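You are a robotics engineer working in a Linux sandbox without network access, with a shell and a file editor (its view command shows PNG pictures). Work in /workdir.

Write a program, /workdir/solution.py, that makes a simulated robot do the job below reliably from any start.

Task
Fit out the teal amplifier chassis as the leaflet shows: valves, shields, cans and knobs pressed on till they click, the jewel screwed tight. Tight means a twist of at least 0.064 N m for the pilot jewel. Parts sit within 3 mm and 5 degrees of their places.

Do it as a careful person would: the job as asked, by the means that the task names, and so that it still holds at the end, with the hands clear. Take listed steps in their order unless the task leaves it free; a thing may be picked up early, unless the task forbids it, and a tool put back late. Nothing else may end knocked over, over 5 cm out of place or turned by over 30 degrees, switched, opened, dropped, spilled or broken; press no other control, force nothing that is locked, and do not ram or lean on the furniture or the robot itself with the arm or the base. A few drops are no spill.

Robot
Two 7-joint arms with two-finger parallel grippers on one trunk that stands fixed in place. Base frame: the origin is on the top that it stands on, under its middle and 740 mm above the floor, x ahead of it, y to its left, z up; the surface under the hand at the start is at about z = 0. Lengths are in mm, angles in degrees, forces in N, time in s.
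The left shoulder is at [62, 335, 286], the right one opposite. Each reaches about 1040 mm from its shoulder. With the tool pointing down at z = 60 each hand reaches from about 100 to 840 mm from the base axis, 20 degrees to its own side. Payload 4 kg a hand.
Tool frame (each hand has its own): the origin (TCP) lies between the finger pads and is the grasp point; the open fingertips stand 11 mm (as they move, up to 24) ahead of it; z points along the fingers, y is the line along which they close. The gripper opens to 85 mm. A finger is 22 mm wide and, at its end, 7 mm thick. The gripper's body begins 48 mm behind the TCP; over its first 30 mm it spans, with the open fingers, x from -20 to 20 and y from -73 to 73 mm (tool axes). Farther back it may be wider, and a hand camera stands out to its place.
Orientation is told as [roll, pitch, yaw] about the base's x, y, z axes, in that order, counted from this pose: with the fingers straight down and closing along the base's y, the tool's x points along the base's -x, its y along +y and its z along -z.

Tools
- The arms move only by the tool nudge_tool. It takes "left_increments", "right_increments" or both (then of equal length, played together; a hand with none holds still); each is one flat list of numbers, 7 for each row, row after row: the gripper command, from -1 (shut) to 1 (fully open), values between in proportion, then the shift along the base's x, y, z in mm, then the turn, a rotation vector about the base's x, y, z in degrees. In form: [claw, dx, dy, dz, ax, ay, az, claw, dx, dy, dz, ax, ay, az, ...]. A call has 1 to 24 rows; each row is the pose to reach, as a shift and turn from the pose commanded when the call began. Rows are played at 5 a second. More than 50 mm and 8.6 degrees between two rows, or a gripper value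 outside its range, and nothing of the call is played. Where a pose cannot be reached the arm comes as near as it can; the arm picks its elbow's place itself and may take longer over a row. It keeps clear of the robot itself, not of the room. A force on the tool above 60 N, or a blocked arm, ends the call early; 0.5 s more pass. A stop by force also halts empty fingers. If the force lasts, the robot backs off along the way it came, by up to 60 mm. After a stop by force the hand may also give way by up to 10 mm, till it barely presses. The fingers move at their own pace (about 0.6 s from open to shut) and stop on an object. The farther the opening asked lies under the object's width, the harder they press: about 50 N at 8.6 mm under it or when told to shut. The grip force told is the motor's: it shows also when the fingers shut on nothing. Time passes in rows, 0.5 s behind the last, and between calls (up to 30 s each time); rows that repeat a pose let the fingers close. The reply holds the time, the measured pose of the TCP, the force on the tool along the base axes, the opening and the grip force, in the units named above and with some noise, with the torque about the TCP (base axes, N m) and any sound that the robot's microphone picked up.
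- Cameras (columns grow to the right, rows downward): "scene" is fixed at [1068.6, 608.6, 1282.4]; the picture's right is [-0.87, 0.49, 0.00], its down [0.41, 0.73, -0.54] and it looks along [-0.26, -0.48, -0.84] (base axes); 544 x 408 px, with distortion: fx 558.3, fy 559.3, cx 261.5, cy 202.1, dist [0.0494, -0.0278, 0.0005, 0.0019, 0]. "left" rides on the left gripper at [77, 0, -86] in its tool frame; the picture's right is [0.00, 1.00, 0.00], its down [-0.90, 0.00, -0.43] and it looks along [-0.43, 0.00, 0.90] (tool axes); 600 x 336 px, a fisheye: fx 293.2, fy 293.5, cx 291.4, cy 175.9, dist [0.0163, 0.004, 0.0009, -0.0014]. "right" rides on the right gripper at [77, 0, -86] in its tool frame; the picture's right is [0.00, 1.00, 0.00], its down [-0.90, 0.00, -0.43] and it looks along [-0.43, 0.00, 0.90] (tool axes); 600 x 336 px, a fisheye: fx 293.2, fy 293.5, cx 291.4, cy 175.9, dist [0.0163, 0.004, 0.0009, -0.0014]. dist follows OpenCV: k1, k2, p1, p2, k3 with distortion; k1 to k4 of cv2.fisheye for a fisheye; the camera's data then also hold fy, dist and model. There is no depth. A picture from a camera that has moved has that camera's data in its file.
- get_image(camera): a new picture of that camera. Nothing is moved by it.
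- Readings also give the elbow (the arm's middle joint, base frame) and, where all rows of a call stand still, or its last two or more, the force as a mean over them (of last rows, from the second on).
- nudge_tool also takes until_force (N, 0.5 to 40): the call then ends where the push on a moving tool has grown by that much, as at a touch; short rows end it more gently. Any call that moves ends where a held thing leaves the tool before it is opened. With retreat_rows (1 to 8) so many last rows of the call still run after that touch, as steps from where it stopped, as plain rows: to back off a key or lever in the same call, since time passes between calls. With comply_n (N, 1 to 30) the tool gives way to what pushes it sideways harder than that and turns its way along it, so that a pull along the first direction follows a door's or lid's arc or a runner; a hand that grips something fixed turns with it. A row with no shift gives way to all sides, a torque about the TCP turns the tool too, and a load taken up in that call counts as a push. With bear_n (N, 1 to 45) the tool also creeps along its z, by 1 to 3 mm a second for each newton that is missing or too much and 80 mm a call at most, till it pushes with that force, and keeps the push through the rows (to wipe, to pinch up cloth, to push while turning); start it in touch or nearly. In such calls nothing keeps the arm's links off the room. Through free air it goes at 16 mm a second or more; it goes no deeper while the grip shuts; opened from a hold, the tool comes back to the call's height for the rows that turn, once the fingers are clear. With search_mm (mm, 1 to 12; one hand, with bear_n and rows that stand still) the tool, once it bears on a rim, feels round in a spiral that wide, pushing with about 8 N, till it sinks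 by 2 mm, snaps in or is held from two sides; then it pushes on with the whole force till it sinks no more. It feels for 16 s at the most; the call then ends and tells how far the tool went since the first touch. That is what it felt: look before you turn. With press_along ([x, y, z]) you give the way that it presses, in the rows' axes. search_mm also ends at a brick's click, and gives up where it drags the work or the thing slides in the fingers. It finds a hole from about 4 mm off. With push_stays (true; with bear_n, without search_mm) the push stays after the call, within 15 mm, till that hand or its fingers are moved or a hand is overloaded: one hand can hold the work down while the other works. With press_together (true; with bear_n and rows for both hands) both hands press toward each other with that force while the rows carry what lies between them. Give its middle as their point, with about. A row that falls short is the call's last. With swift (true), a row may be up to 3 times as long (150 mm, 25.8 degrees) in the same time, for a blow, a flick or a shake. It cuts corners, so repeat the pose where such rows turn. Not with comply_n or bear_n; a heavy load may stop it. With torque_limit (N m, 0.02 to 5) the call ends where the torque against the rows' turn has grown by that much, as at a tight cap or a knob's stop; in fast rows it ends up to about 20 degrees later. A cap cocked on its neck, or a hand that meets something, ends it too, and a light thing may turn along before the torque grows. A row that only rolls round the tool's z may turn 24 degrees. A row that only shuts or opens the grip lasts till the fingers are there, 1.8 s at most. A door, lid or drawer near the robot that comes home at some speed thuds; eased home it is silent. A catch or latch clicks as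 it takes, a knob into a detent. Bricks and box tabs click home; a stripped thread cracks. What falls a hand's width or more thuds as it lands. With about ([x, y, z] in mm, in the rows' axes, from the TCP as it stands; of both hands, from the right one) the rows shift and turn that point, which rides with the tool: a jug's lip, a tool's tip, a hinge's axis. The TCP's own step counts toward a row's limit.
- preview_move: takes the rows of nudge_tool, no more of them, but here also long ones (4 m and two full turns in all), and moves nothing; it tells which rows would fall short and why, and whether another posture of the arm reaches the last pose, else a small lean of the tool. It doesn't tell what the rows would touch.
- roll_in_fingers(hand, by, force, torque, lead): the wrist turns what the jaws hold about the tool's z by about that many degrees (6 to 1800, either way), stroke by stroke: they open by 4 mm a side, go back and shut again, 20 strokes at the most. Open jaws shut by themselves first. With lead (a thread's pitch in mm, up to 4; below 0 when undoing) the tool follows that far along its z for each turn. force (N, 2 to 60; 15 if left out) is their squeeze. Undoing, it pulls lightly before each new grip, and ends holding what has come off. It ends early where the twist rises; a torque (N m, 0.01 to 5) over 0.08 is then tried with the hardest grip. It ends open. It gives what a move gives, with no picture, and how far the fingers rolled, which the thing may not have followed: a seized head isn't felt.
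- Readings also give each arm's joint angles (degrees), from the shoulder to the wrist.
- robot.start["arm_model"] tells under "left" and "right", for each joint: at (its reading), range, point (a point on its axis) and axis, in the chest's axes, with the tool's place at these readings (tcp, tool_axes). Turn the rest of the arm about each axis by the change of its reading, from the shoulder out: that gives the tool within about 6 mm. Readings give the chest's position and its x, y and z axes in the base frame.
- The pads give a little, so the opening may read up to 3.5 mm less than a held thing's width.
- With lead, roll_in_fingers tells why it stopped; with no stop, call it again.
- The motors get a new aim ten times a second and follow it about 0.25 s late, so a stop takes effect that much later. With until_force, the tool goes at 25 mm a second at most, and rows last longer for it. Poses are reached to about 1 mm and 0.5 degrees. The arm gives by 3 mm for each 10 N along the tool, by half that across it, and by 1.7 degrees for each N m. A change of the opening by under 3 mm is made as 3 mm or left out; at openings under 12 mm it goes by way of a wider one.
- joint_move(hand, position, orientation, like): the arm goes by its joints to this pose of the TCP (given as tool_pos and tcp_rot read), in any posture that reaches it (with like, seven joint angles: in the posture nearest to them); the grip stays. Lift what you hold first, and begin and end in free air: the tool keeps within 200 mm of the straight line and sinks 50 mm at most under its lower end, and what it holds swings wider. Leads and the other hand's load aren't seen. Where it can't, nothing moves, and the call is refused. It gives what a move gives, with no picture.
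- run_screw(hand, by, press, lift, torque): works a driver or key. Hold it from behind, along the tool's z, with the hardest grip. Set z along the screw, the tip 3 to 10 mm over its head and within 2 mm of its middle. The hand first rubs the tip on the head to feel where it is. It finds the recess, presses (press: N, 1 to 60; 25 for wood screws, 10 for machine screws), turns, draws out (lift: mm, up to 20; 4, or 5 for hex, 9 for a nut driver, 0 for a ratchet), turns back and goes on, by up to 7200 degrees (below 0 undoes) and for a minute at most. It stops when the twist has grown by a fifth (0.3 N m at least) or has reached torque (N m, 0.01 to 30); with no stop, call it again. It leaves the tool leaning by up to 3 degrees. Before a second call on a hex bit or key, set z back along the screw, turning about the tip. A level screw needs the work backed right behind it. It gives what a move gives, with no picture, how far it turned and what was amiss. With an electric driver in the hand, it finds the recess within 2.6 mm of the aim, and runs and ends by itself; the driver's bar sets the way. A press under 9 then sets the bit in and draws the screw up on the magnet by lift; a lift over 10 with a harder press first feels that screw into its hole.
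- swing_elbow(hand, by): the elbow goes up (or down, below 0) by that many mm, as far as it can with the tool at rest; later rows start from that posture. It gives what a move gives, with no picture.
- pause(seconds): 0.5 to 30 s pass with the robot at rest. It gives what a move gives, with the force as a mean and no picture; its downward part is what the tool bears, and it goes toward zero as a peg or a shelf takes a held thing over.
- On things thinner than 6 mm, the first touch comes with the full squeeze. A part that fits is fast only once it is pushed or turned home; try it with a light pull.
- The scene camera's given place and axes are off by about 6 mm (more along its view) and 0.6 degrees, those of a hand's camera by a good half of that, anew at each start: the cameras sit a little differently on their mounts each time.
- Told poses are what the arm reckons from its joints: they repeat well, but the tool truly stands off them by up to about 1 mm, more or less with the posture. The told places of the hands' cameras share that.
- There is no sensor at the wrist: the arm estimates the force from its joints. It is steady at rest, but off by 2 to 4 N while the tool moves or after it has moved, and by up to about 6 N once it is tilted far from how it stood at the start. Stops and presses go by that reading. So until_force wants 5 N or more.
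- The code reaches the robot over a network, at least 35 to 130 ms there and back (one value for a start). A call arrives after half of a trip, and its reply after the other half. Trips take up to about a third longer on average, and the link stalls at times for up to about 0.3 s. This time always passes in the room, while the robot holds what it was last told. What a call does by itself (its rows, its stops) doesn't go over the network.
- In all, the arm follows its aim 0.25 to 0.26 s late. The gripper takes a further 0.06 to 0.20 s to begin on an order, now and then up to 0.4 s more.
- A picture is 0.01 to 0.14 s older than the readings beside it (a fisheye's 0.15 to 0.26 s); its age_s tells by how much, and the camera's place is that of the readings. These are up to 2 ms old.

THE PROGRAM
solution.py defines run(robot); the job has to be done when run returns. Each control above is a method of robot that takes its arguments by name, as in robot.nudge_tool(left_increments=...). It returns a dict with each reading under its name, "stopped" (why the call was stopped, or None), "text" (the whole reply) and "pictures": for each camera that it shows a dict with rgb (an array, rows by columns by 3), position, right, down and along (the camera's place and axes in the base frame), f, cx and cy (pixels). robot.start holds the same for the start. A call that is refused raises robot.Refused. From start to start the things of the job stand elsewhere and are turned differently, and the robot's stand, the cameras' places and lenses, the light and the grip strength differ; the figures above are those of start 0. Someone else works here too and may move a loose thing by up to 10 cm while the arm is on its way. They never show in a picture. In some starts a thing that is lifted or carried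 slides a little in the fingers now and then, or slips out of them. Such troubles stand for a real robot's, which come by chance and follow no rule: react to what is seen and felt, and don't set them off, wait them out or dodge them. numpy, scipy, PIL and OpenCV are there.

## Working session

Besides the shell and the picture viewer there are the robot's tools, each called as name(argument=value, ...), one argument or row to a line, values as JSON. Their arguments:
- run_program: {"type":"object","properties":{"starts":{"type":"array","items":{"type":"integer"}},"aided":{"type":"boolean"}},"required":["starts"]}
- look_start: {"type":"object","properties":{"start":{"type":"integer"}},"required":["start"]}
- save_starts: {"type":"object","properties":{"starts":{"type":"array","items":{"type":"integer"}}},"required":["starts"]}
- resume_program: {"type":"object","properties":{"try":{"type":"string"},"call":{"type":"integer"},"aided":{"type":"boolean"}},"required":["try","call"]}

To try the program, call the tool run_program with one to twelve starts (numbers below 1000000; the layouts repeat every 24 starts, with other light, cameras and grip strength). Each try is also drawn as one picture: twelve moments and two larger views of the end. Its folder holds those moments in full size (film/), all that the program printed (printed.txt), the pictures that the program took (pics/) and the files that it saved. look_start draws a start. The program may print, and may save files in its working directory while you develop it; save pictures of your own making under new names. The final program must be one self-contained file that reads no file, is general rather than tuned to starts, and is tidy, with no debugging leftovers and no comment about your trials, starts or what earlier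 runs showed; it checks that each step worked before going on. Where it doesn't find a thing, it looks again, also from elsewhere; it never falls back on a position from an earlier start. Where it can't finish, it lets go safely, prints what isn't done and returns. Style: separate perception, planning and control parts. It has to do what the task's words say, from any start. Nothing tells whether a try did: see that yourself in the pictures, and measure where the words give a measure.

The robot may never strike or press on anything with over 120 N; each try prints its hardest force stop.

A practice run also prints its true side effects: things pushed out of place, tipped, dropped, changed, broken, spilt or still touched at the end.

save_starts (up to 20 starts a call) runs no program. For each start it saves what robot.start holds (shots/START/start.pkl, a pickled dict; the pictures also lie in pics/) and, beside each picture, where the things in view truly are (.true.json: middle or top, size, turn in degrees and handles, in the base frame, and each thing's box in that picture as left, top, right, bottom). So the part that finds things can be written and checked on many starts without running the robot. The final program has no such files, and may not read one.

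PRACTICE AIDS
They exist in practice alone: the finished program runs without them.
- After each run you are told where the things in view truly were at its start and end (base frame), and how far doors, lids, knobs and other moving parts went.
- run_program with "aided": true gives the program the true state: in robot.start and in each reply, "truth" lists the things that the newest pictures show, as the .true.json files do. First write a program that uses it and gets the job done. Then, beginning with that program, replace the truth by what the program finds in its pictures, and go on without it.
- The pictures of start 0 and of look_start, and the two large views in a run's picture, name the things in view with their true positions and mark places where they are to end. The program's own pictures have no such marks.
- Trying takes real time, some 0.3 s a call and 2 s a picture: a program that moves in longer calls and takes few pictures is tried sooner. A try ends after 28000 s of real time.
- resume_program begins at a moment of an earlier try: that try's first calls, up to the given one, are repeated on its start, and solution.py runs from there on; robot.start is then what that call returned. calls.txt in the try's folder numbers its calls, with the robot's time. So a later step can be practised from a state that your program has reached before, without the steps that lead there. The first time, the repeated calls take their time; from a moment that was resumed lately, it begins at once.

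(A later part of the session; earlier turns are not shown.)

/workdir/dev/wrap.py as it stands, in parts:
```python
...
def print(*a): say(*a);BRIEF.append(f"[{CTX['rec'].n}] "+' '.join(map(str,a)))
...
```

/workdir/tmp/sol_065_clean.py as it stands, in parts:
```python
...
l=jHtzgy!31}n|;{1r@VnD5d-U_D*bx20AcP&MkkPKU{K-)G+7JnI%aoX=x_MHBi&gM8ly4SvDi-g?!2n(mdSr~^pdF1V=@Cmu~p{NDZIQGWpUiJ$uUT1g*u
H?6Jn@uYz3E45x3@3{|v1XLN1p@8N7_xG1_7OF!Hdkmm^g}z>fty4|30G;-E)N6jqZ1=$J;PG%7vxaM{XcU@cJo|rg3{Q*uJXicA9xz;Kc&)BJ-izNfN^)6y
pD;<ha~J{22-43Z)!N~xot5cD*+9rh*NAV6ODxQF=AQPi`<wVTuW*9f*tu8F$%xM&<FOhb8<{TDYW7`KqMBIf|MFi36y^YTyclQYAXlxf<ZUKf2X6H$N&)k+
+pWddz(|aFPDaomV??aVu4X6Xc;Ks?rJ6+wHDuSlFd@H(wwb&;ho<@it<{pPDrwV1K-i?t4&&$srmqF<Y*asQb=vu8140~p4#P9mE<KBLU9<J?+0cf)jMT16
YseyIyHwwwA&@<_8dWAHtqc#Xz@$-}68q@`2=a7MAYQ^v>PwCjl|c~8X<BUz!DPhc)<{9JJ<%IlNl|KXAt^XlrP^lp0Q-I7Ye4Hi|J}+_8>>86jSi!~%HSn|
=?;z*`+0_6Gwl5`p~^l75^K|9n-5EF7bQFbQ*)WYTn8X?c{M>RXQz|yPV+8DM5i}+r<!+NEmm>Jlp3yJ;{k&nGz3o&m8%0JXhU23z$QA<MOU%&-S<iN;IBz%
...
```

View /workdir/tmp/view.png

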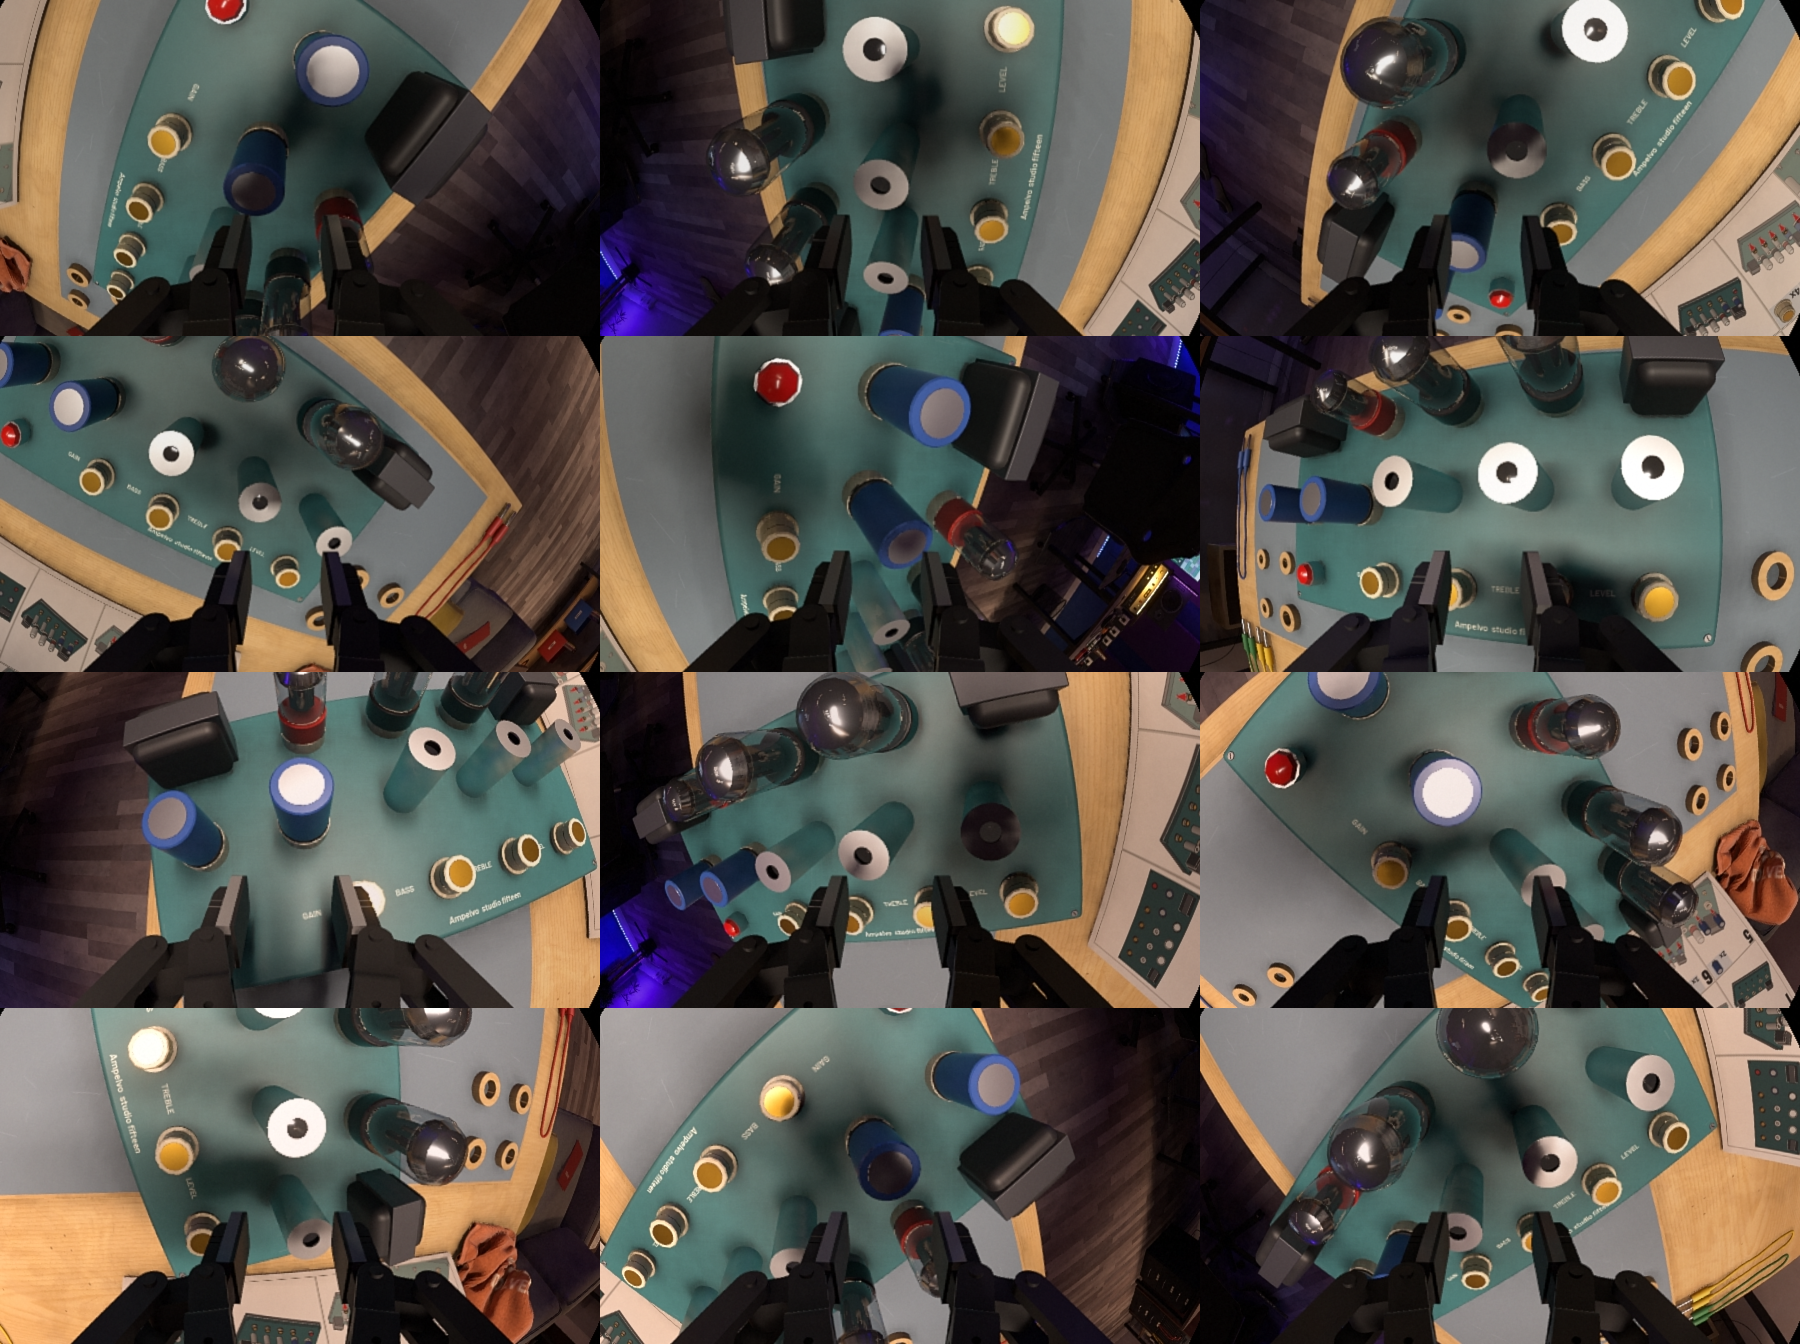

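```bash
cd /workdir && cat src/f_job.py
```

```text
# ======================================================================================
# The job
# ======================================================================================

ABOVE_EVERYTHING = Obstacles([(pose_of((0, 0, 268), np.eye(3)), (2000, 2000, 4))])
SURVEY_DISTANCE, CLOSE_DISTANCE, HAND_DISTANCE = 385.0, 195.0, 140.0
VALVE_NUDGE, VALVE_RUB, LIGHT_DAB, PLUG_DAB, GRIP_PUSH, TIP_PUSH = 4.0, 14.0, 11.0, 16.0, 44.0, 53.0
JEWEL_TORQUE, JEWEL_THREAD = 0.18, 900.0
DAB_ROUNDS, PLUG_DABS, RUBS = 2, 6, 3
MOST_FASTENINGS, MOST_SETBACKS, MOST_MOVES = 2, 10, 30


class Job:
    """The whole task. `latched` holds the places whose part has been heard to click or has withstood a light pull."""

    def __init__(self, robot):
        self.arms = {side: Arm(robot, side) for side in SHOULDERS}
        self.bench = Bench([arm.camera for arm in self.arms.values()])
        self.planner = Planner(self.bench)
        self.inspected, self.latched, self.surveys, self.counted, self.lost_chassis = [], set(), 0, 0, False
        self.setbacks, self.moves, self.fastenings = collections.Counter(), collections.Counter(), collections.Counter()

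    # Getting about and looking

    def travel(self, arm, goal, obstacles):
        for attempt in range(4):
            arm.raise_elbow()
            if arm.is_tangled or arm.sag > 60 or attempt == 2:
                arm.untangle()
            legs = plan_route(arm.side, arm.pose, goal, arm.twist, arm.spheres, obstacles)
            if legs is None or arm.is_tangled:
                raise Setback("there is no free way")
            arm.follow(legs)
            if arm.held and not arm.is_holding:
                raise Setback("the part slipped out")
            if arm.reply["stopped"] and "left the tool" not in arm.reply["stopped"]:
                self.lost_chassis = True
                raise Setback("the arm touched something on its way")
            if arm.is_at(goal) and not arm.is_tangled:
                return
        raise Setback("the arm fell short")

    def park(self, arm, obstacles):
        outward = np.sign(SHOULDERS[arm.side][1])
        goal = pose_of((480, 560 * outward, 310), turn(UP, 180) @ TOOL_DOWN)
        if not arm.is_at(goal, 30, 180):
            self.travel(arm, goal, obstacles)

    def take_turn(self, side, obstacles):
        """The arm of one side, with the other out of its way."""
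        for other in self.arms.values():
            if other.side != side:
                self.park(other, obstacles)
        return self.arms[side]

    def look(self, arm, wishes, distance, obstacles, spread=False):
        """Views for wishes of (target, direction to see it from, tool pose to stay near or None)."""
        views, used = [], []
        for target, direction, like in wishes:
            like = arm.pose if like is None else like
            plan = plan_look(arm.side, like, target, direction, distance, arm.spheres, obstacles, used if spread else ())
            if plan:
                with contextlib.suppress(Setback):
                    self.travel(arm, plan[0], obstacles)
                    views.append(arm.view(plan[2]))
                    used.append(plan[1])
        return views

    def survey(self):
        """Look over the whole bench from above, each arm taking its own side, and each time from other places."""
        obstacles = ABOVE_EVERYTHING if self.bench.chassis is None else self.bench.obstacles()
        views, straying = [], min(self.surveys, 3) / 3
        for side in SHOULDERS:
            arm, outward = self.take_turn(side, obstacles), np.sign(SHOULDERS[side][1])
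            if not arm.held:
                arm.set_opening(FULL_OPENING)
            across = np.array([60, 240, 420]) * outward
            targets = [np.array([x, y, 0]) for row, x in enumerate((770, 600, 440, 300)) for y in across[::(-1) ** (row + 1)]]
            strays = straying * self.planner.chance.uniform(-1, 1, (len(targets), 3)) * (1 - UP)
            like = pose_of(np.zeros(3), turn(UP, 180) @ TOOL_DOWN)
            wishes = [(target + 50 * stray, unit(UP + 0.4 * stray[[1, 0, 2]]), like) for target, stray in zip(targets, strays)]
            views += self.look(arm, wishes, SURVEY_DISTANCE - 70 * straying, obstacles)
        self.surveys += 1
        if not (self.bench.board is not None or self.bench.locate_furniture(views)) or not self.bench.locate_chassis(views):
            raise Setback("the chassis is not in sight")
        self.bench.check_fitted(views)
        self.bench.update(views)
        self.inspected, self.counted, self.lost_chassis = [], self.bench.part_count, False
        return views

    def circle_chassis(self, side):
        """Close views of the chassis from all round."""
        obstacles = self.bench.obstacles()
        wishes = [(apply(self.bench.chassis, [(x, 10, DECK_TOP)])[0], turn(UP, 2 * yaw) @ unit([0.5, 0, 1]),
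                   pose_of(np.zeros(3), turn(UP, yaw) @ TOOL_DOWN))
                  for x, yaw in zip((-80, 60, -30, 90, -80, 30), range(55, 306, 50))]
        return self.look(self.take_turn(side, obstacles), wishes, CLOSE_DISTANCE, obstacles)

    def get_to_know_bench(self):
        """Survey the bench, learn from the chassis how the cameras sit on the hands, and read the survey anew with that."""
        views = self.survey()
        close_views = self.circle_chassis("right") + self.circle_chassis("left")
        for view in close_views:
            self.bench.track_chassis(view, (14, 7, 3, 1.5))
        self.bench.locate_furniture(views)
        self.bench.loose = []
        self.bench.update(views + close_views)
        self.counted = self.bench.part_count

    def inspect(self, side, part):
        """Look closely at a part from three sides, two of them toward its ends."""
        obstacles = self.bench.obstacles()
        arm = self.take_turn(side, obstacles)
        level = frame_along(part.axis)[:, 1]
        lengthwise = np.cross(level, UP)
        slant = 1.1 if part.kind is SHIELD and part.tilt > 45 else 0.55
        directions = [unit(UP + slant * lengthwise), unit(UP + 0.3 * level), unit(UP - slant * lengthwise)]
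        views = self.look(arm, [(part.centre, direction, None) for direction in directions], CLOSE_DISTANCE, obstacles, True)
        self.inspected += [body for body in self.bench.update(views) if np.linalg.norm(body.centre - part.centre) < 50]
        if part in self.bench.loose:
            self.bench.loose.remove(part)
        if not self.inspected:
            raise Setback("the part is not where it was")

    def look_for(self, kind):
        """Survey the bench, and inspect each part of a kind that shows."""
        self.survey()
        for part in [part for part in self.bench.loose if part.kind is kind]:
            with contextlib.suppress(Setback):
                self.inspect("left" if part.centre[1] > 0 else "right", part)

    # Handling parts

    def check_held(self, arm, distance):
        """Look whether the part still sits in the fingers as it did. Returns the view."""
        view, part = arm.view(distance, with_held=True), arm.held.moved(arm.pose)
        if not arm.is_holding:
            raise Setback("the part slipped out")
        if drop := find_slide(part, view):
            arm.held = Body(part.kind, part.centre - UP * drop, part.axis).moved(np.linalg.inv(arm.pose))
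            raise Setback("the part has slid in the fingers")
        return view

    def let_go(self, arm):
        """Open the fingers and lift them. Returns the part as it was held last."""
        part = arm.held.moved(arm.pose)
        arm.set_opening(widest_opening(part, arm.pose, self.bench.obstacles(), WIDE_MARGIN - 4))
        arm.held = None
        arm.rise(HOVER)
        return part

    def lift(self, arm, height):
        """Lift a part that is on the chassis, with a light pull. One that is caught there is let go.

        A pop on the way is the part's own, unless it is a shield, which may draw its valve out.
        """
        arm.relax()
        level, earlier = arm.pose[2, 3] + height, len(arm.pops)
        free = arm.lift_to(level) or arm.pops and arm.lift_to(level)
        if arm.held.kind is not SHIELD:
            del arm.pops[earlier:]
        if not arm.is_holding:
            raise Setback("the part slipped out")
        if not free:
            self.bench.loose.append(part := self.let_go(arm))
            self.latched.update(place for place in PLACES if self.bench.part_in(place) is part)
            raise Setback("the part is caught")
        if arm.pops:
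            raise Setback("a part was heard to come off")

    def pick(self, move):
        part, arm = move.part, self.take_turn(move.side, self.bench.obstacles())
        grasp = sidestepped(part, move.grasp, self.bench.obstacles(part))
        arm.set_opening(widest_opening(part, grasp, self.bench.obstacles(part), WIDE_MARGIN + 6))
        self.travel(arm, shifted(grasp, UP * HOVER), self.bench.obstacles())
        arm.tare()
        seen, explained = fit_body(part, [arm.view(HAND_DISTANCE + HOVER)], (0.5, 0.5, 0.1, 0.3, 0.6))
        self.planner.balked.append(part.centre)
        if explained < 12 or np.linalg.norm(seen.centre - part.centre) > 3.5:
            raise Setback("the part is not where it was")
        if arm.feel_to(grasp) > 3:
            raise Setback("something is in the fingers' way")
        arm.set_opening(0)
        arm.held = centred_in_hand(part, arm.pose)
        if not arm.is_holding:
            raise Setback("the fingers missed the part")
        self.planner.balked.pop()
        self.bench.loose.remove(part)
        self.fastenings.clear()
        if self.bench.is_over_deck(part.centre):
            self.lift(arm, max(HOVER, hover_for(part.kind)))
        else:
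            arm.rise(max(HOVER, hover_for(part.kind)))
        return arm

    def hold_over(self, arm, goal, hover):
        """The tool pose that has the held part at a height over a goal, in the goal's attitude."""
        holds = Holds(goal, np.linalg.inv(arm.held.frame)[None], self.bench.obstacles(), hover, (arm.side,), -1.0)
        if holds.merit[arm.side][0] == -np.inf:
            raise Setback("the part cannot be set down there from this grip")
        return shifted(holds.poses[arm.side][0], UP * hover)

    def bring_over(self, arm, goal, hover):
        """Bring the held part to some height over a goal. Returns the view from there."""
        self.travel(arm, self.hold_over(arm, goal, hover), self.bench.obstacles())
        return self.check_held(arm, HAND_DISTANCE)

    def set_down(self, arm, goal):
        self.bring_over(arm, goal, 25)
        target = tool_for(arm.held, goal, arm.pose)
        arm.follow([glide(arm.pose, shifted(target, UP * 10))])
        arm.feel_to(shifted(target, UP * -26), 1.5)
        self.bench.loose.append(Body(goal.kind, self.let_go(arm).centre, goal.axis, 1.0))

    # Fitting parts

    def refit_chassis(self, view):
        self.lost_chassis = not self.bench.refit_chassis(view)
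        if self.lost_chassis:
            raise Setback("the chassis is not where it was")

    def height_over(self, arm, place):
        """How high the held part's foot is over its seat."""
        return arm.foot[2] - self.bench.seat(place).at(0)[2]

    def line_up(self, arm, place):
        """Bring the held part over its place, looking from high above and from close by. Returns the seated tool pose."""
        hover = hover_for(place.kind)
        high = shifted(self.hold_over(arm, self.bench.seat(place), hover), UP * (100 - hover))
        self.travel(arm, within_reach(arm.side, high, 715), self.bench.obstacles())
        self.refit_chassis(self.check_held(arm, HAND_DISTANCE + 30))
        self.bench.track_chassis(self.bring_over(arm, self.bench.seat(place), hover))
        return tool_for(arm.held, self.bench.seat(place), arm.pose)

    def dab(self, arm, search, seated):
        """Set the held part on its mount at the search's next spot. Whether it has gone in; if not, it is lifted again."""
        place, aim, floor = search.place, self.bench.seat(search.place).centre[:2], seated[2, 3] - 5
        spot = search.next_spot(aim, seated[:2, 1])
        touch = VALVE_RUB if place.kind is SHIELD else Arm.TOUCH
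        if arm.feel_to(shifted(seated, (*(spot - aim), search.clearance)), force=touch, keep_aim=True) > 5:
            raise Setback("something is in the part's way")
        if place.kind is SHIELD and np.hypot(*arm.load[:2]) > VALVE_NUDGE:
            search.nudges.append((spot, unit(arm.load[:2])))
            return False
        arm.push(PLUG_DAB if place.kind.plug else LIGHT_DAB, floor)
        height = self.height_over(arm, place)
        if place.kind.plug and search.is_low(height):
            arm.push(PLUG_DAB + 12, floor)
        elif search.wants_rub(height) and "snap" not in arm.sounds:
            search.dabs.append((spot, spot, height))
            arm.feel_round(2.5 if place.kind is SHIELD else 4, LIGHT_DAB - 1)
            height = self.height_over(arm, place)
        search.dabs.append((spot, arm.foot[:2], height))
        arm.relax()
        if "snap" in arm.sounds:
            return True
        if height < -4.5:
            raise Setback("the part has come adrift")
        if not search.is_in(height):
            self.lift(arm, search.clearance - height)
        return search.is_in(height)

    def lift_clear(self, arm, place):
        if arm.is_holding and (lacking := hover_for(place.kind) - self.height_over(arm, place)) > 2:
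            self.lift(arm, lacking)

    def find_mouth(self, arm, place):
        """Dab the held part on its mount till it sinks in, with a new look after some dabs. Returns the seated tool pose."""
        search = MouthSearch(place)
        for _ in range(DAB_ROUNDS):
            seated = self.line_up(arm, place)
            arm.tare()
            if any(self.dab(arm, search, seated) for _ in range(PLUG_DABS if place.kind.plug else RUBS)):
                return seated
            self.lift_clear(arm, place)
            self.bench.tracker.loosen(1.5)
        raise Setback("the part did not find the mouth of its mount")

    def insert(self, arm, place):
        """Put the held part into its mount's mouth and press it by the grip.

        Unless it clicks in squarely, it is left standing there for the fingertips. A small valve would topple, so it
        is taken out again.
        """
        self.latched.discard(place)
        try:
            seated = self.find_mouth(arm, place)
            if place.kind is not JEWEL:
                arm.push(GRIP_PUSH, seated[2, 3] - 6)
            arm.relax()
            off = arm.foot - self.bench.seat(place).at(0)
            aside = np.hypot(*off[:2])
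            if "snap" not in arm.sounds and (place.kind is SMALL_VALVE or max(aside, off[2]) > 7):
                raise Setback("the part does not go into its mount")
        except Setback:
            self.lift_clear(arm, place)
            raise
        self.let_go(arm)
        if "snap" in arm.sounds and place.kind is not JEWEL:
            self.latched.add(place)
        if place in self.latched and off[2] < 3.5 and aside < 5.5:
            self.bench.fitted.append(place)
        else:
            self.bench.loose.append(self.bench.seat(place))

    def come_over(self, side, pose, opening):
        """Bring an empty hand over a tool pose on the chassis and look. Returns the arm and that pose, corrected."""
        arm, chassis = self.take_turn(side, self.bench.obstacles()), self.bench.chassis
        self.travel(arm, shifted(pose, UP * 22), self.bench.obstacles())
        self.refit_chassis(arm.view(CLOSE_DISTANCE - 30))
        pose = self.bench.chassis @ np.linalg.inv(chassis) @ pose
        arm.follow([glide(arm.pose, shifted(pose, UP * 22))])
        arm.set_opening(opening)
        arm.tare()
        return arm, pose

    def press_top(self, place, obstacles):
        """Press the part that stands in a place with the fingertips. One that has latched before need not click again."""
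        plan = plan_press(self.bench.seat(place), obstacles)
        if plan is None:
            raise Setback("the part's top is out of reach")
        arm, touch = self.come_over(*plan)
        arm.feel_to(shifted(touch, UP * -10), 2)
        met = arm.pose[2, 3]
        arm.push(TIP_PUSH, touch[2, 3] - 9)
        height = min(met, arm.pose[2, 3]) - touch[2, 3]
        arm.rise(HOVER)
        if "snap" in arm.sounds:
            self.latched.add(place)
        elif place not in self.latched or height < -7:
            raise Setback("the part did not click")
        if height > 3.5:
            raise Setback("the part stands too high")

    def screw_on(self, place, obstacles):
        """Turn the jewel on, stroke by stroke, till it is found tight twice running, or more often if that is early."""
        plan = plan_strokes(self.bench.seat(place), obstacles)
        if plan is None:
            raise Setback("there is no room to turn the jewel")
        side, start, stroke = plan
        arm, start = self.come_over(side, start, JEWEL.width + 10)
        if arm.feel_to(start) > 3:
            raise Setback("something is in the fingers' way")
        turned, tight_strokes = 0, 0
        while tight_strokes < (2 if turned > JEWEL_THREAD else 4):
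            if turned > 2500:
                raise Setback("the jewel does not come tight")
            arm.follow([glide(arm.pose, start)])
            angle, tight = arm.roll(stroke, JEWEL_TORQUE)
            if arm.opening < JEWEL.width + 5:
                raise Setback("the jewel is not between the fingers")
            turned, tight_strokes = turned + max(angle, 5), (tight_strokes + 1) * tight
        arm.rise(HOVER)

    def fasten(self, place, part):
        """Make fast a part that stands loose in its place."""
        self.fastenings[place] += 1
        (self.screw_on if place.kind is JEWEL else self.press_top)(place, self.bench.obstacles(part))
        self.bench.loose.remove(part)
        self.bench.fitted.append(place)

    # Setbacks

    def put_down(self, arm):
        """Let go of the held part on whatever is right below it."""
        arm.feel_to(shifted(arm.pose, -UP * arm.pose[2, 3]))
        self.bench.loose.append(self.let_go(arm))

    def put_away(self, arm):
        """Set the held part down at the first place on the board that its grip allows."""
        for stop in self.planner.stops_for(arm.held.moved(arm.pose)):
            try:
                return self.set_down(arm, stop)
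            except Setback:
                if self.lost_chassis or not arm.is_holding:
                    raise
        return self.put_down(arm)

    def clear_hand(self, arm):
        """Open and lift an empty hand that is down at the work or has lost its part."""
        if not arm.is_holding and (arm.held or arm.pose[2, 3] < 200):
            arm.set_opening(max(arm.reading("width") + 6, 30))
            arm.held = None
            arm.rise(2 * HOVER)

    def recover(self):
        """After a setback: lift the hands clear, and look for the chassis if it may have moved."""
        self.inspected = []
        for arm in self.arms.values():
            self.clear_hand(arm)
            if self.lost_chassis and arm.is_holding:
                arm.rise(100)
        if self.lost_chassis:
            self.survey()

    # The leaflet's steps

    def next_place(self):
        """A place of the first step that is not done: one that is begun, else one with few setbacks, far ones first."""
        for arm in self.arms.values():
            while arm.pops:
                self.bench.loosen_near(*arm.pops.pop())
        for step in LEAFLET_STEPS:
            if places := [place for place in step if place not in self.bench.fitted]:
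                return min(places, key=lambda place: (self.bench.part_in(place) is None, self.setbacks[place] // 2,
                                                      -round(self.bench.seat(place).centre[0] / 30)))
        return None

    def advance(self, place):
        """Do the next thing toward filling a place: make its part fast, or look for a part, inspect it or move it."""
        for arm in self.arms.values():
            if arm.held:
                return self.put_away(arm)
        if (part := self.bench.part_in(place)) and self.fastenings[place] < MOST_FASTENINGS:
            return self.fasten(place, part)
        if self.bench.part_count < min(self.counted, len(PLACES)):
            self.survey()
        move = self.planner.next_move(place, 0.4 * self.setbacks[place], self.inspected)
        if move is None:
            self.look_for(place.kind)
            raise Setback("no part is at hand")
        if move.part not in self.inspected:
            return self.inspect(move.side, move.part)
        self.inspected = []
        arm = self.pick(move)
        return self.insert(arm, place) if move.final else self.set_down(arm, move.goal)

    def work(self):
        for _ in range(3):
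            with contextlib.suppress(Setback):
                if self.bench.chassis is None:
                    self.get_to_know_bench()
        while self.bench.chassis is not None and (place := self.next_place()):
            self.moves[place] += 1
            if self.setbacks[place] >= MOST_SETBACKS or self.moves[place] > MOST_MOVES:
                break
            try:
                self.advance(place)
                if not self.next_place():
                    self.bench.check_fitted(self.circle_chassis("left" if self.bench.chassis[1, 3] > 0 else "right"))
            except Setback as setback:
                print(f"{place.kind.name}: {setback}")
                self.setbacks[place] += 1
                with contextlib.suppress(Setback):
                    self.recover()

    def stand_back(self):
        for arm in self.arms.values():
            with contextlib.suppress(Setback):
                if arm.is_holding:
                    self.put_away(arm)
            with contextlib.suppress(Setback):
                if arm.is_holding:
                    self.put_down(arm)
                self.clear_hand(arm)
                self.park(arm, ABOVE_EVERYTHING if self.bench.chassis is None else self.bench.obstacles())


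def run(robot):
    job = Job(robot)
    try:
        job.work()
    finally:
        job.stand_back()
        missing = [place.kind.name for place in PLACES if place not in job.bench.fitted]
        print("Not fitted: " + ", ".join(missing) if missing else "All parts are fitted.")
```

```bash
cd /workdir && cat src/e_control.py; cat tmp/cp.py; cat tmp/sv.py; cat tmp/sh.py
```

```text
# ======================================================================================
# Control
# ======================================================================================

class Setback(Exception):
    """A step that did not go as planned."""


class Arm:
    """One arm with its gripper and its camera.

    `held` is the part in its fingers, in the tool's frame. `aim` is the commanded pose while the tool
    presses on something; otherwise moves are reckoned from the measured pose. `pops` tells where
    the hand was when a part was heard to come off its mount.
    """

    TOUCH, CATCH = 8.0, 12.0
    GIVE, MOST_LAG, MOST_SKID = 0.3, 33.0, 7.0
    SAFE_HEIGHT = 380.0

    def __init__(self, robot, side):
        self.robot, self.side, self.reply = robot, side, robot.start
        self.model, self.camera = robot.start["arm_model"][side], Camera()
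        self.opening, self.held, self.aim = FULL_OPENING, None, None
        self.unloaded, self.sounds, self.pops = np.zeros(3), "", []

    def reading(self, name):
        return self.reply[f"{self.side}_{name}"]

    @property
    def pose(self):
        rotation = Rotation.from_euler("xyz", self.reading("tcp_rot"), degrees=True).as_matrix() @ TOOL_DOWN
        return pose_of(self.reading("tool_pos"), rotation)

    @property
    def commanded(self):
        return self.pose if self.aim is None else self.aim

    @property
    def load(self):
        return self.reading("force") - self.unloaded

    @property
    def twist(self):
        """The last joint's angle, counted about the tool's z."""
        return np.sign(np.dot(self.model["axis"][6], self.model["tool_axes"][2])) * self.reading("joint angles")[6]

    @property
    def sag(self):
        """How far the elbow is below its top, where routes are planned to have it."""
        return Posture(self.side, self.pose).elbow[2] - self.reading("elbow")[2]

    @property
    def is_tangled(self):
        """Whether the shoulder or the wrist is turned inside out."""
        joints = self.reading("joint angles")
        return joints[1] < 0 or joints[5] < 0

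    @property
    def spheres(self):
        return hand_spheres(max(self.reading("width"), self.opening), self.held)

    @property
    def foot(self):
        return self.held.moved(self.pose).at(0)

    @property
    def is_holding(self):
        """Whether the fingers are as far apart as the held part needs."""
        if self.held is None:
            return False
        slack = self.reading("width") - self.held.span([0, 1, 0])
        return self.held.kind.width - 2 * self.held.kind.radius - 6 < slack < 3

    def is_at(self, goal, distance=2.0, angle=1.5):
        offset = np.linalg.inv(goal) @ self.pose
        return np.linalg.norm(offset[:3, 3]) < distance and np.linalg.norm(turn_vector(offset[:3, :3])) < angle

    def order(self, control, **arguments):
        before = self.pose
        try:
            self.reply = getattr(self.robot, control)(**arguments)
        except self.robot.Refused as refusal:
            raise Setback(f"the robot refused: {refusal}") from None
        heard = "".join(line for line in self.reply["text"].splitlines() if line.startswith("heard"))
        self.sounds, self.aim = self.sounds + heard, None
        if "pop" in heard:
            self.pops.append((np.array([before, self.pose]), self.spheres))

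    def view(self, distance, with_held=False):
        picture = self.robot.get_image(camera=self.side)["pictures"][self.side]
        return View(picture, self.camera, self.reading("width"), distance, None if with_held else self.held)

    def play(self, poses, keep_aim=False, **options):
        """Play poses as rows. False if the robot stopped before their end."""
        for first in range(0, len(poses), 24):
            chunk, here = np.asarray(poses[first:first + 24]), self.commanded
            rows = np.column_stack([np.full(len(chunk), 2 * self.opening / FULL_OPENING - 1), chunk[:, :3, 3] - here[:3, 3],
                                    turn_vector(chunk[:, :3, :3] @ here[:3, :3].T)])
            self.order("nudge_tool", **{f"{self.side}_increments": rows.ravel().tolist()}, **options)
            if self.reply["stopped"]:
                return False
            self.aim = chunk[-1] if keep_aim else None
        return True

    def follow(self, legs):
        """Go along the legs of a route, with a short rest at each corner: briskly, but slower when coming down low."""
        poses, was_tangled = [self.pose], self.is_tangled
        for leg in legs:
            sinking = (np.diff(leg[:, 2, 3], prepend=leg[0, 2, 3]) < -5) & (leg[:, 2, 3] < 210)
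            for pose in (*leg[sinking | (np.arange(len(leg))[::-1] % 3 == 0)], leg[-1]):
                poses += list(glide(poses[-1], pose, 42, 8))
        done = 1
        while done < len(poses):
            stage = self.before_elbow_sinks(poses[done:done + 24])
            if not self.play(stage) or not self.is_at(stage[-1], 4, 1.3) or self.is_tangled and not was_tangled:
                return
            self.raise_elbow()
            done += len(stage)

    def before_elbow_sinks(self, poses):
        """The poses up to where the elbow would have drifted too low, as the joints take the shortest way."""
        joints, limit = np.array(self.reading("joint angles")), max(self.sag, 0) + 40
        for count, goal in enumerate(poses):
            for _ in range(2):
                pose, axes, points = self.links_at(joints)
                jacobian = np.vstack([np.radians(np.cross(axes, pose[:3, 3] - points).T), axes.T])
                error = np.append(goal[:3, 3] - pose[:3, 3], turn_vector(goal[:3, :3] @ pose[:3, :3].T))
                joints = joints + np.linalg.pinv(jacobian) @ error
            if count > 2 and Posture(self.side, goal).elbow[2] - points[3, 2] > limit:
                return poses[:count]
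        return poses

    def raise_elbow(self):
        if self.sag > 15 and not self.is_tangled:
            with contextlib.suppress(Setback):
                self.order("swing_elbow", hand=self.side, by=float(self.sag))

    def links_at(self, joints):
        """For some joint angles: the tool's pose, the joints' axes and a point on each."""
        points, axes = np.array(self.model["point"]), np.array(self.model["axis"])
        rotations = turn(axes, joints - self.model["at"])
        chest = pose_of(self.reply["chest position"], np.transpose(self.reply["chest axes"]))
        steps = pose_of(points - dot(rotations, points[:, None]), rotations)
        links = np.array(list(itertools.accumulate(steps, np.matmul, initial=chest))[1:])
        return (links[-1] @ pose_of(self.model["tcp"], np.transpose(self.model["tool_axes"])),
                dot(links[:, :3, :3], axes[:, None]), apply(links, points[:, None])[:, 0])

    def move_joints(self, pose, joints):
        orientation = Rotation.from_matrix(pose[:3, :3] @ TOOL_DOWN).as_euler("xyz", degrees=True)
        with contextlib.suppress(Setback):
            self.order("joint_move", hand=self.side, position=pose[:3, 3].tolist(), orientation=orientation.tolist(),
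                       like=np.asarray(joints).tolist())

    def untangle(self):
        """Raise the arm, and there turn it, by short moves of its joints, into the posture that routes are planned for."""
        self.rise(max(self.SAFE_HEIGHT - self.pose[2, 3], 0))
        present = np.array(self.reading("joint angles"))
        raised = np.array([0, 18, 0, 80, 0, 35, 0])
        for start, goal in itertools.pairwise((present, raised + present * (raised == 0), raised)):
            for joints in np.linspace(start, goal, int(abs(goal - start).max() / 30) + 2)[1:]:
                self.move_joints(self.links_at(joints)[0], joints)

    def relax(self):
        """Take any push off the tool."""
        if not self.is_at(self.commanded, 1.2, 180):
            self.play([*glide(self.commanded, self.pose, 20), self.pose], keep_aim=True)

    def rise(self, height):
        """Go straight up, and on if a thing leaves the fingers on the way."""
        self.relax()
        goal = shifted(self.pose, UP * height)
        for _ in range(2):
            self.follow([within_reach(self.side, glide(self.pose, goal, 6))])
            if "left the tool" not in str(self.reply["stopped"]):
                break

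    def lift_to(self, level):
        """Lift the relaxed tool straight up to a level, gently at first. False if what it holds is caught."""
        root = np.sqrt(max(level - self.commanded[2, 3], 1))
        rises = np.linspace(0, root, 1 + int(2.5 * root))[1:] ** 2
        poses = within_reach(self.side, shifted(self.commanded, UP * rises[:, None]))
        return self.play(poses, keep_aim=True, until_force=min(self.CATCH + max(self.load[2], 0), 40))

    def feel_to(self, goal, step=4.0, force=TOUCH, **options):
        """Go straight to a pose but stop at a touch. Returns how far short of it the tool is."""
        self.play(glide(self.commanded, goal, step), until_force=force, **options)
        return np.linalg.norm(self.pose[:3, 3] - goal[:3, 3])

    def set_opening(self, opening):
        self.relax()
        self.opening = float(min(opening, FULL_OPENING))
        self.play([self.commanded] * 2)

    def tare(self):
        """Take the present force as that of the free tool, and forget what was heard."""
        self.unloaded, self.sounds = np.array(self.reading("force")), ""

    def push(self, force, floor):
        """Push down, giving way to the sides, till something snaps in, the force is reached, the TCP is down at a height
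        or the tool skids off.

        A stretched arm is soft, and a call must not end with the tool lagging far behind its aim. So the last
        of the force may come from a stroke that goes deeper and comes back.
        """
        start = self.pose[:2, 3]
        for _ in range(25):
            load, lag, skid = self.load, self.commanded[:3, 3] - self.pose[:3, 3], np.linalg.norm(self.pose[:2, 3] - start)
            if "snap" in self.sounds or load[2] > force - 2 or self.pose[2, 3] < floor or skid > self.MOST_SKID:
                break
            if last := np.linalg.norm(lag) > self.MOST_LAG:
                step, shares = lag * (force / max(load[2], 0.55 * force) - 1), (0.3, 0.6, 0.8, 1, 1, 1, 0.5, 0)
            else:
                sideways = unit(load * (1 - UP)) * max(np.hypot(*load[:2]) - 2.5, 0)
                step, shares = self.GIVE * (0.8 * sideways - np.clip(force - load[2] + 2, 7, 14) * UP), (0.5, 1, 1)
            if not self.play([shifted(self.commanded, step * share) for share in shares], keep_aim=True) or last:
                break

    def feel_round(self, radius, force):
        """Rub the held part on what it touches, in a spiral, till it sinks in. The tool ends relaxed, even if it doesn't."""
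        self.play([self.commanded] * 5, bear_n=force, search_mm=radius, press_along=[0, 0, -1])
        if "now the measured one" not in str(self.reply["stopped"]):
            self.move_joints(self.pose, self.reading("joint angles"))

    def roll(self, angle, torque):
        """Screw what stands between the fingers. Returns the angle turned and whether the twist has risen to the torque."""
        self.order("roll_in_fingers", hand=self.side, by=float(angle), force=15, torque=torque, lead=1)
        self.opening, why = self.reading("width"), self.reply["stopped"]
        if why and "torque asked" not in why:
            raise Setback(f"the screwing stopped: {why}")
        return self.reply["fingers rolled"], bool(why)
import json,glob,numpy as np,sys
r='/workdir/runs/'+sys.argv[1];a,b=int(sys.argv[2]),int(sys.argv[3])
L=[l.split() for l in open(r+'/calls.txt')]
G=[int(l[0]) for l in L if l[3]=='get_image']
F=[f for f in glob.glob(r+'/pics/*.json') if not f.split('/')[-1].startswith('000')]
F.sort(key=lambda f:int(f.split('/')[-1].split('_')[0]))
for f,n in zip(F,G):
    if a<=n<=b:
        d=json.load(open(f));R=np.array([d['right'],d['down'],d['along']]).T
        C=np.array([[0,1,0],[-0.9029,0,-0.4298],[-0.4298,0,0.9029]]).T
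        T=R@C.T;p=np.array(d['position'])-T@[77,0,-86]
        print(n,f.split('/')[-1][:-5],np.round(p).astype(int).tolist(),round(np.degrees(np.arccos(-T[2,2]))),end=' | ')
import sys;sys.path.insert(0,'/workdir/dev')
from lg import *
D=readlog(sys.argv[1]);a,b=int(sys.argv[2]),int(sys.argv[3]);name=sys.argv[4]
for e in D['log']:
    if a<=e['n']<=b and 'pic' not in e:
        r=e['r'];s=e['side'];T=tool(r,s);tr=r.get('truth',[])
        c=sorted([t for t in tr if t['name'].startswith(name)],key=lambda t:np.linalg.norm(t['centre']-T[:3,3]))[:1]
        print(e['n'],e['stack'].split('>')[-1][:9],np.round(T[:3,3],1).tolist(),np.round(r[s+'_tcp_rot']).astype(int).tolist(),'F',np.round(r[s+'_force']).astype(int).tolist(),'w',r[s+'_width'],[(list(map(int,t['centre'])),t.get('tilt')) for t in c],'SNAP'*('snap' in r['text']),(r['stopped'] or '')[8:16]+(r['stopped'] or '')[30:52])
import re,glob,collections,numpy as np,sys
S=collections.defaultdict(list)
for f in sorted(sum((glob.glob(f'/workdir/runs/{r}_*/trace.txt') for r in ('043','046','052','053')),[])):
    kind=None
    for l in open(f):
        if m:=re.search(r'PICK \w+ (\w+ \w+) .*lean (\d+) grip (\d+).*-> (.*)',l): kind,grip=m[1],int(m[3]);fin='SEAT' in m[4];err=None
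        elif 'FASTEN' in l: fin=False
        elif m:=re.search(r'held err \[(.*)\] tilt',l): err=[float(x) for x in m[1].split(',')]
        elif 'pushes' in l and kind and fin:
            P=re.findall(r'(spiral)?\[(-?[\d.]+),(-?[\d.]+),(-?[\d.]+)\](?:@(-?\d+)/(\d+)(S?))?',l)
            if P: S[kind].append((f[14:-10],grip,err,P))
for kind,seat in (('valve shield',57),('control knob',60),('pilot jewel',59.5)):
    v=S[kind];print(kind,len(v))
    E=np.array([q[2][2] for q in v if q[2]]);
    if len(E): print(' held z err',np.percentile(E,[0,3,25,50,75,97,100]).round(1))
    for sp in (False,True):
        h=[float(q[3][0][3])-seat for q in v if (len(q[3])>1 and bool(q[3][1][0]))==sp]
        print(' spiral',sp,sorted(collections.Counter(np.floor(h).astype(int).tolist()).items()))
for q in S['valve shield']:
    h=float(q[3][0][3])-57
    if 2.3<h<6: print(q[0],q[1],q[2],[(p[0][:1]+f'{float(p[3])-57:.1f}'+(f'@{p[4]}{p[6]}' if p[4] else '')) for p in q[3]])
```

```bash
cd /workdir && python3 tmp/cp.py 065_start191 700 975 | tr '|' '\n' | awk '{printf "%s |", $0; if (NR%4==0) print ""}'; echo; python3 - <<'E'
L=[l.split() for l in open('/workdir/runs/065_start191/calls.txt')]
import numpy as np
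t=np.array([float(l[1]) for l in L]);d=np.diff(t,prepend=0)
print([(l[0],round(x,1),l[3]) for l,x in zip(L,d) if l[3] not in('nudge_tool','get_image','swing_elbow')][:60])
E
```

```text
701 759_left [692, 356, 121] 4  | 703 761_left [651, 384, 103] 30  | 708 766_left [651, 304, 92] 38  | 712 770_left [622, 284, 121] 7  |
 714 772_left [592, 277, 116] 16  | 719 778_left [610, 284, 121] 18  | 722 781_left [621, 304, 87] 15  | 727 786_left [711, 71, 190] 15  |
 729 788_left [711, 72, 112] 15  | 745 804_right [573, -369, 121] 3  | 747 806_right [537, -361, 110] 22  | 751 810_right [532, -421, 92] 38  |
 756 816_right [581, -372, 84] 15  | 763 823_right [687, 11, 189] 15  | 765 825_right [687, 12, 110] 15  | 789 849_left [644, 309, 109] 25  |
 792 852_left [653, 324, 106] 27  | 794 854_left [674, 264, 120] 18  | 797 858_left [680, 280, 87] 15  | 803 864_left [660, -44, 190] 15  |
 805 866_left [659, -44, 112] 15  | 824 885_right [766, -301, 117] 11  | 827 888_right [763, -250, 103] 35  | 830 891_right [767, -337, 110] 29  |
 833 894_right [795, -296, 86] 15  | 838 899_right [627, -126, 188] 15  | 840 901_right [628, -126, 110] 15  | 852 914_right [632, -128, 109] 1  |
 884 947_right [783, -228, 104] 10  | 886 949_right [761, -182, 80] 41  | 889 952_right [767, -274, 85] 38  | 892 956_right [808, -228, 77] 30  |
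 899 963_right [739, 120, 192] 31  | 902 966_right [738, 119, 116] 30  | 925 989_left [678, 140, 165] 1  | 937 1001_left [744, 125, 129] 16  |
 955 1020_left [590, -52, 156] 4  | 959 1024_left [632, 65, 155] 19  | 962 1027_left [595, 2, 156] 5  | 964 1029_left [652, 104, 157] 3  |
 967 1032_left [561, -67, 151] 16  | 971 1036_left [635, 65, 157] 3  |  |
[('857', np.float64(7.5), 'roll_in_fingers'), ('859', np.float64(7.6), 'roll_in_fingers'), ('861', np.float64(7.5), 'roll_in_fingers'), ('863', np.float64(7.5), 'roll_in_fingers'), ('865', np.float64(7.8), 'roll_in_fingers'), ('867', np.float64(7.7), 'roll_in_fingers'), ('869', np.float64(7.5), 'roll_in_fingers'), ('871', np.float64(7.5), 'roll_in_fingers'), ('873', np.float64(7.5), 'roll_in_fingers'), ('875', np.float64(7.4), 'roll_in_fingers'), ('877', np.float64(7.5), 'roll_in_fingers'), ('879', np.float64(13.8), 'roll_in_fingers'), ('881', np.float64(11.6), 'roll_in_fingers')]
```

```bash
cd /workdir && grep -n -B8 -A12 "did not click" runs/064_start170/trace.txt | cut -c1-260 | head -70
```

```text
37-[363 t752] PICK left valve shield [547.0, 497.0, 13.0] err [1.0, 1.1, 0.5] tilt 90/90 sure 3.2 lean 30 grip 60 merit 6.7 -> SEAT
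38-[374 t786]   held err [0.1, 0.7, 0.9] tilt 0/1 
39-[374 t786]   refit True [0.0, 0.0] 178.3
40-[376 t788]   held err [-0.5, -0.0, 1.1] tilt 0/1 
41-[392 t810]   pushes 2 [-0.4,2.4,59.4]@10/2 [-0.7,3.9,46.5]@20/4
42-[393 t811]   FASTEN valve shield (0, 2) top 119
43-[395 t816]   refit True [-0.0, -0.1] 178.3
44-[407 t835]   pushes 1 144.4@36/7
45:[409 t837] valve shield: the part did not click
46-[409 t837]   RECOVER []
47-[411 t841]   FASTEN valve shield (0, 2) top 119
48-[413 t844]   refit True [0.0, -0.1] 178.3
49-[425 t862]   pushes 1 143.7@42/7
50:[427 t866] valve shield: the part did not click
51-[427 t866]   RECOVER []
52-[436 t882] PICK left valve shield [691.0, 77.0, 88.0] err [1.8, -0.4, -2.0] tilt 0/4 sure 3.0 lean 15 grip 15 merit 13.2 -> SEAT
53-[448 t910]   held err [0.1, -0.9, -1.6] tilt 0/3 
54-[448 t910]   refit True [-0.2, 0.0] 178.3
55-[450 t913]   held err [-0.4, -0.8, -1.8] tilt 0/3 
56-[452 t918] valve shield: something is in the part's way
57-[452 t918]   RECOVER []
58-[454 t923]   held err [-0.3, -1.0, -1.9] tilt 0/3 
59-[466 t948] PICK left valve shield [721.0, 243.0, 43.0] err [0.1, -0.4, -0.0] tilt 0/0 sure 3.6 lean 0 grip 0 merit 12.7 -> SEAT
60-[477 t976]   held err [-0.5, -1.6, -0.9] tilt 0/0 
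61-[477 t976]   refit True [-0.1, 0.0] 178.3
62-[480 t985]   held err [0.7, 0.2, -1.1] tilt 0/0 
```

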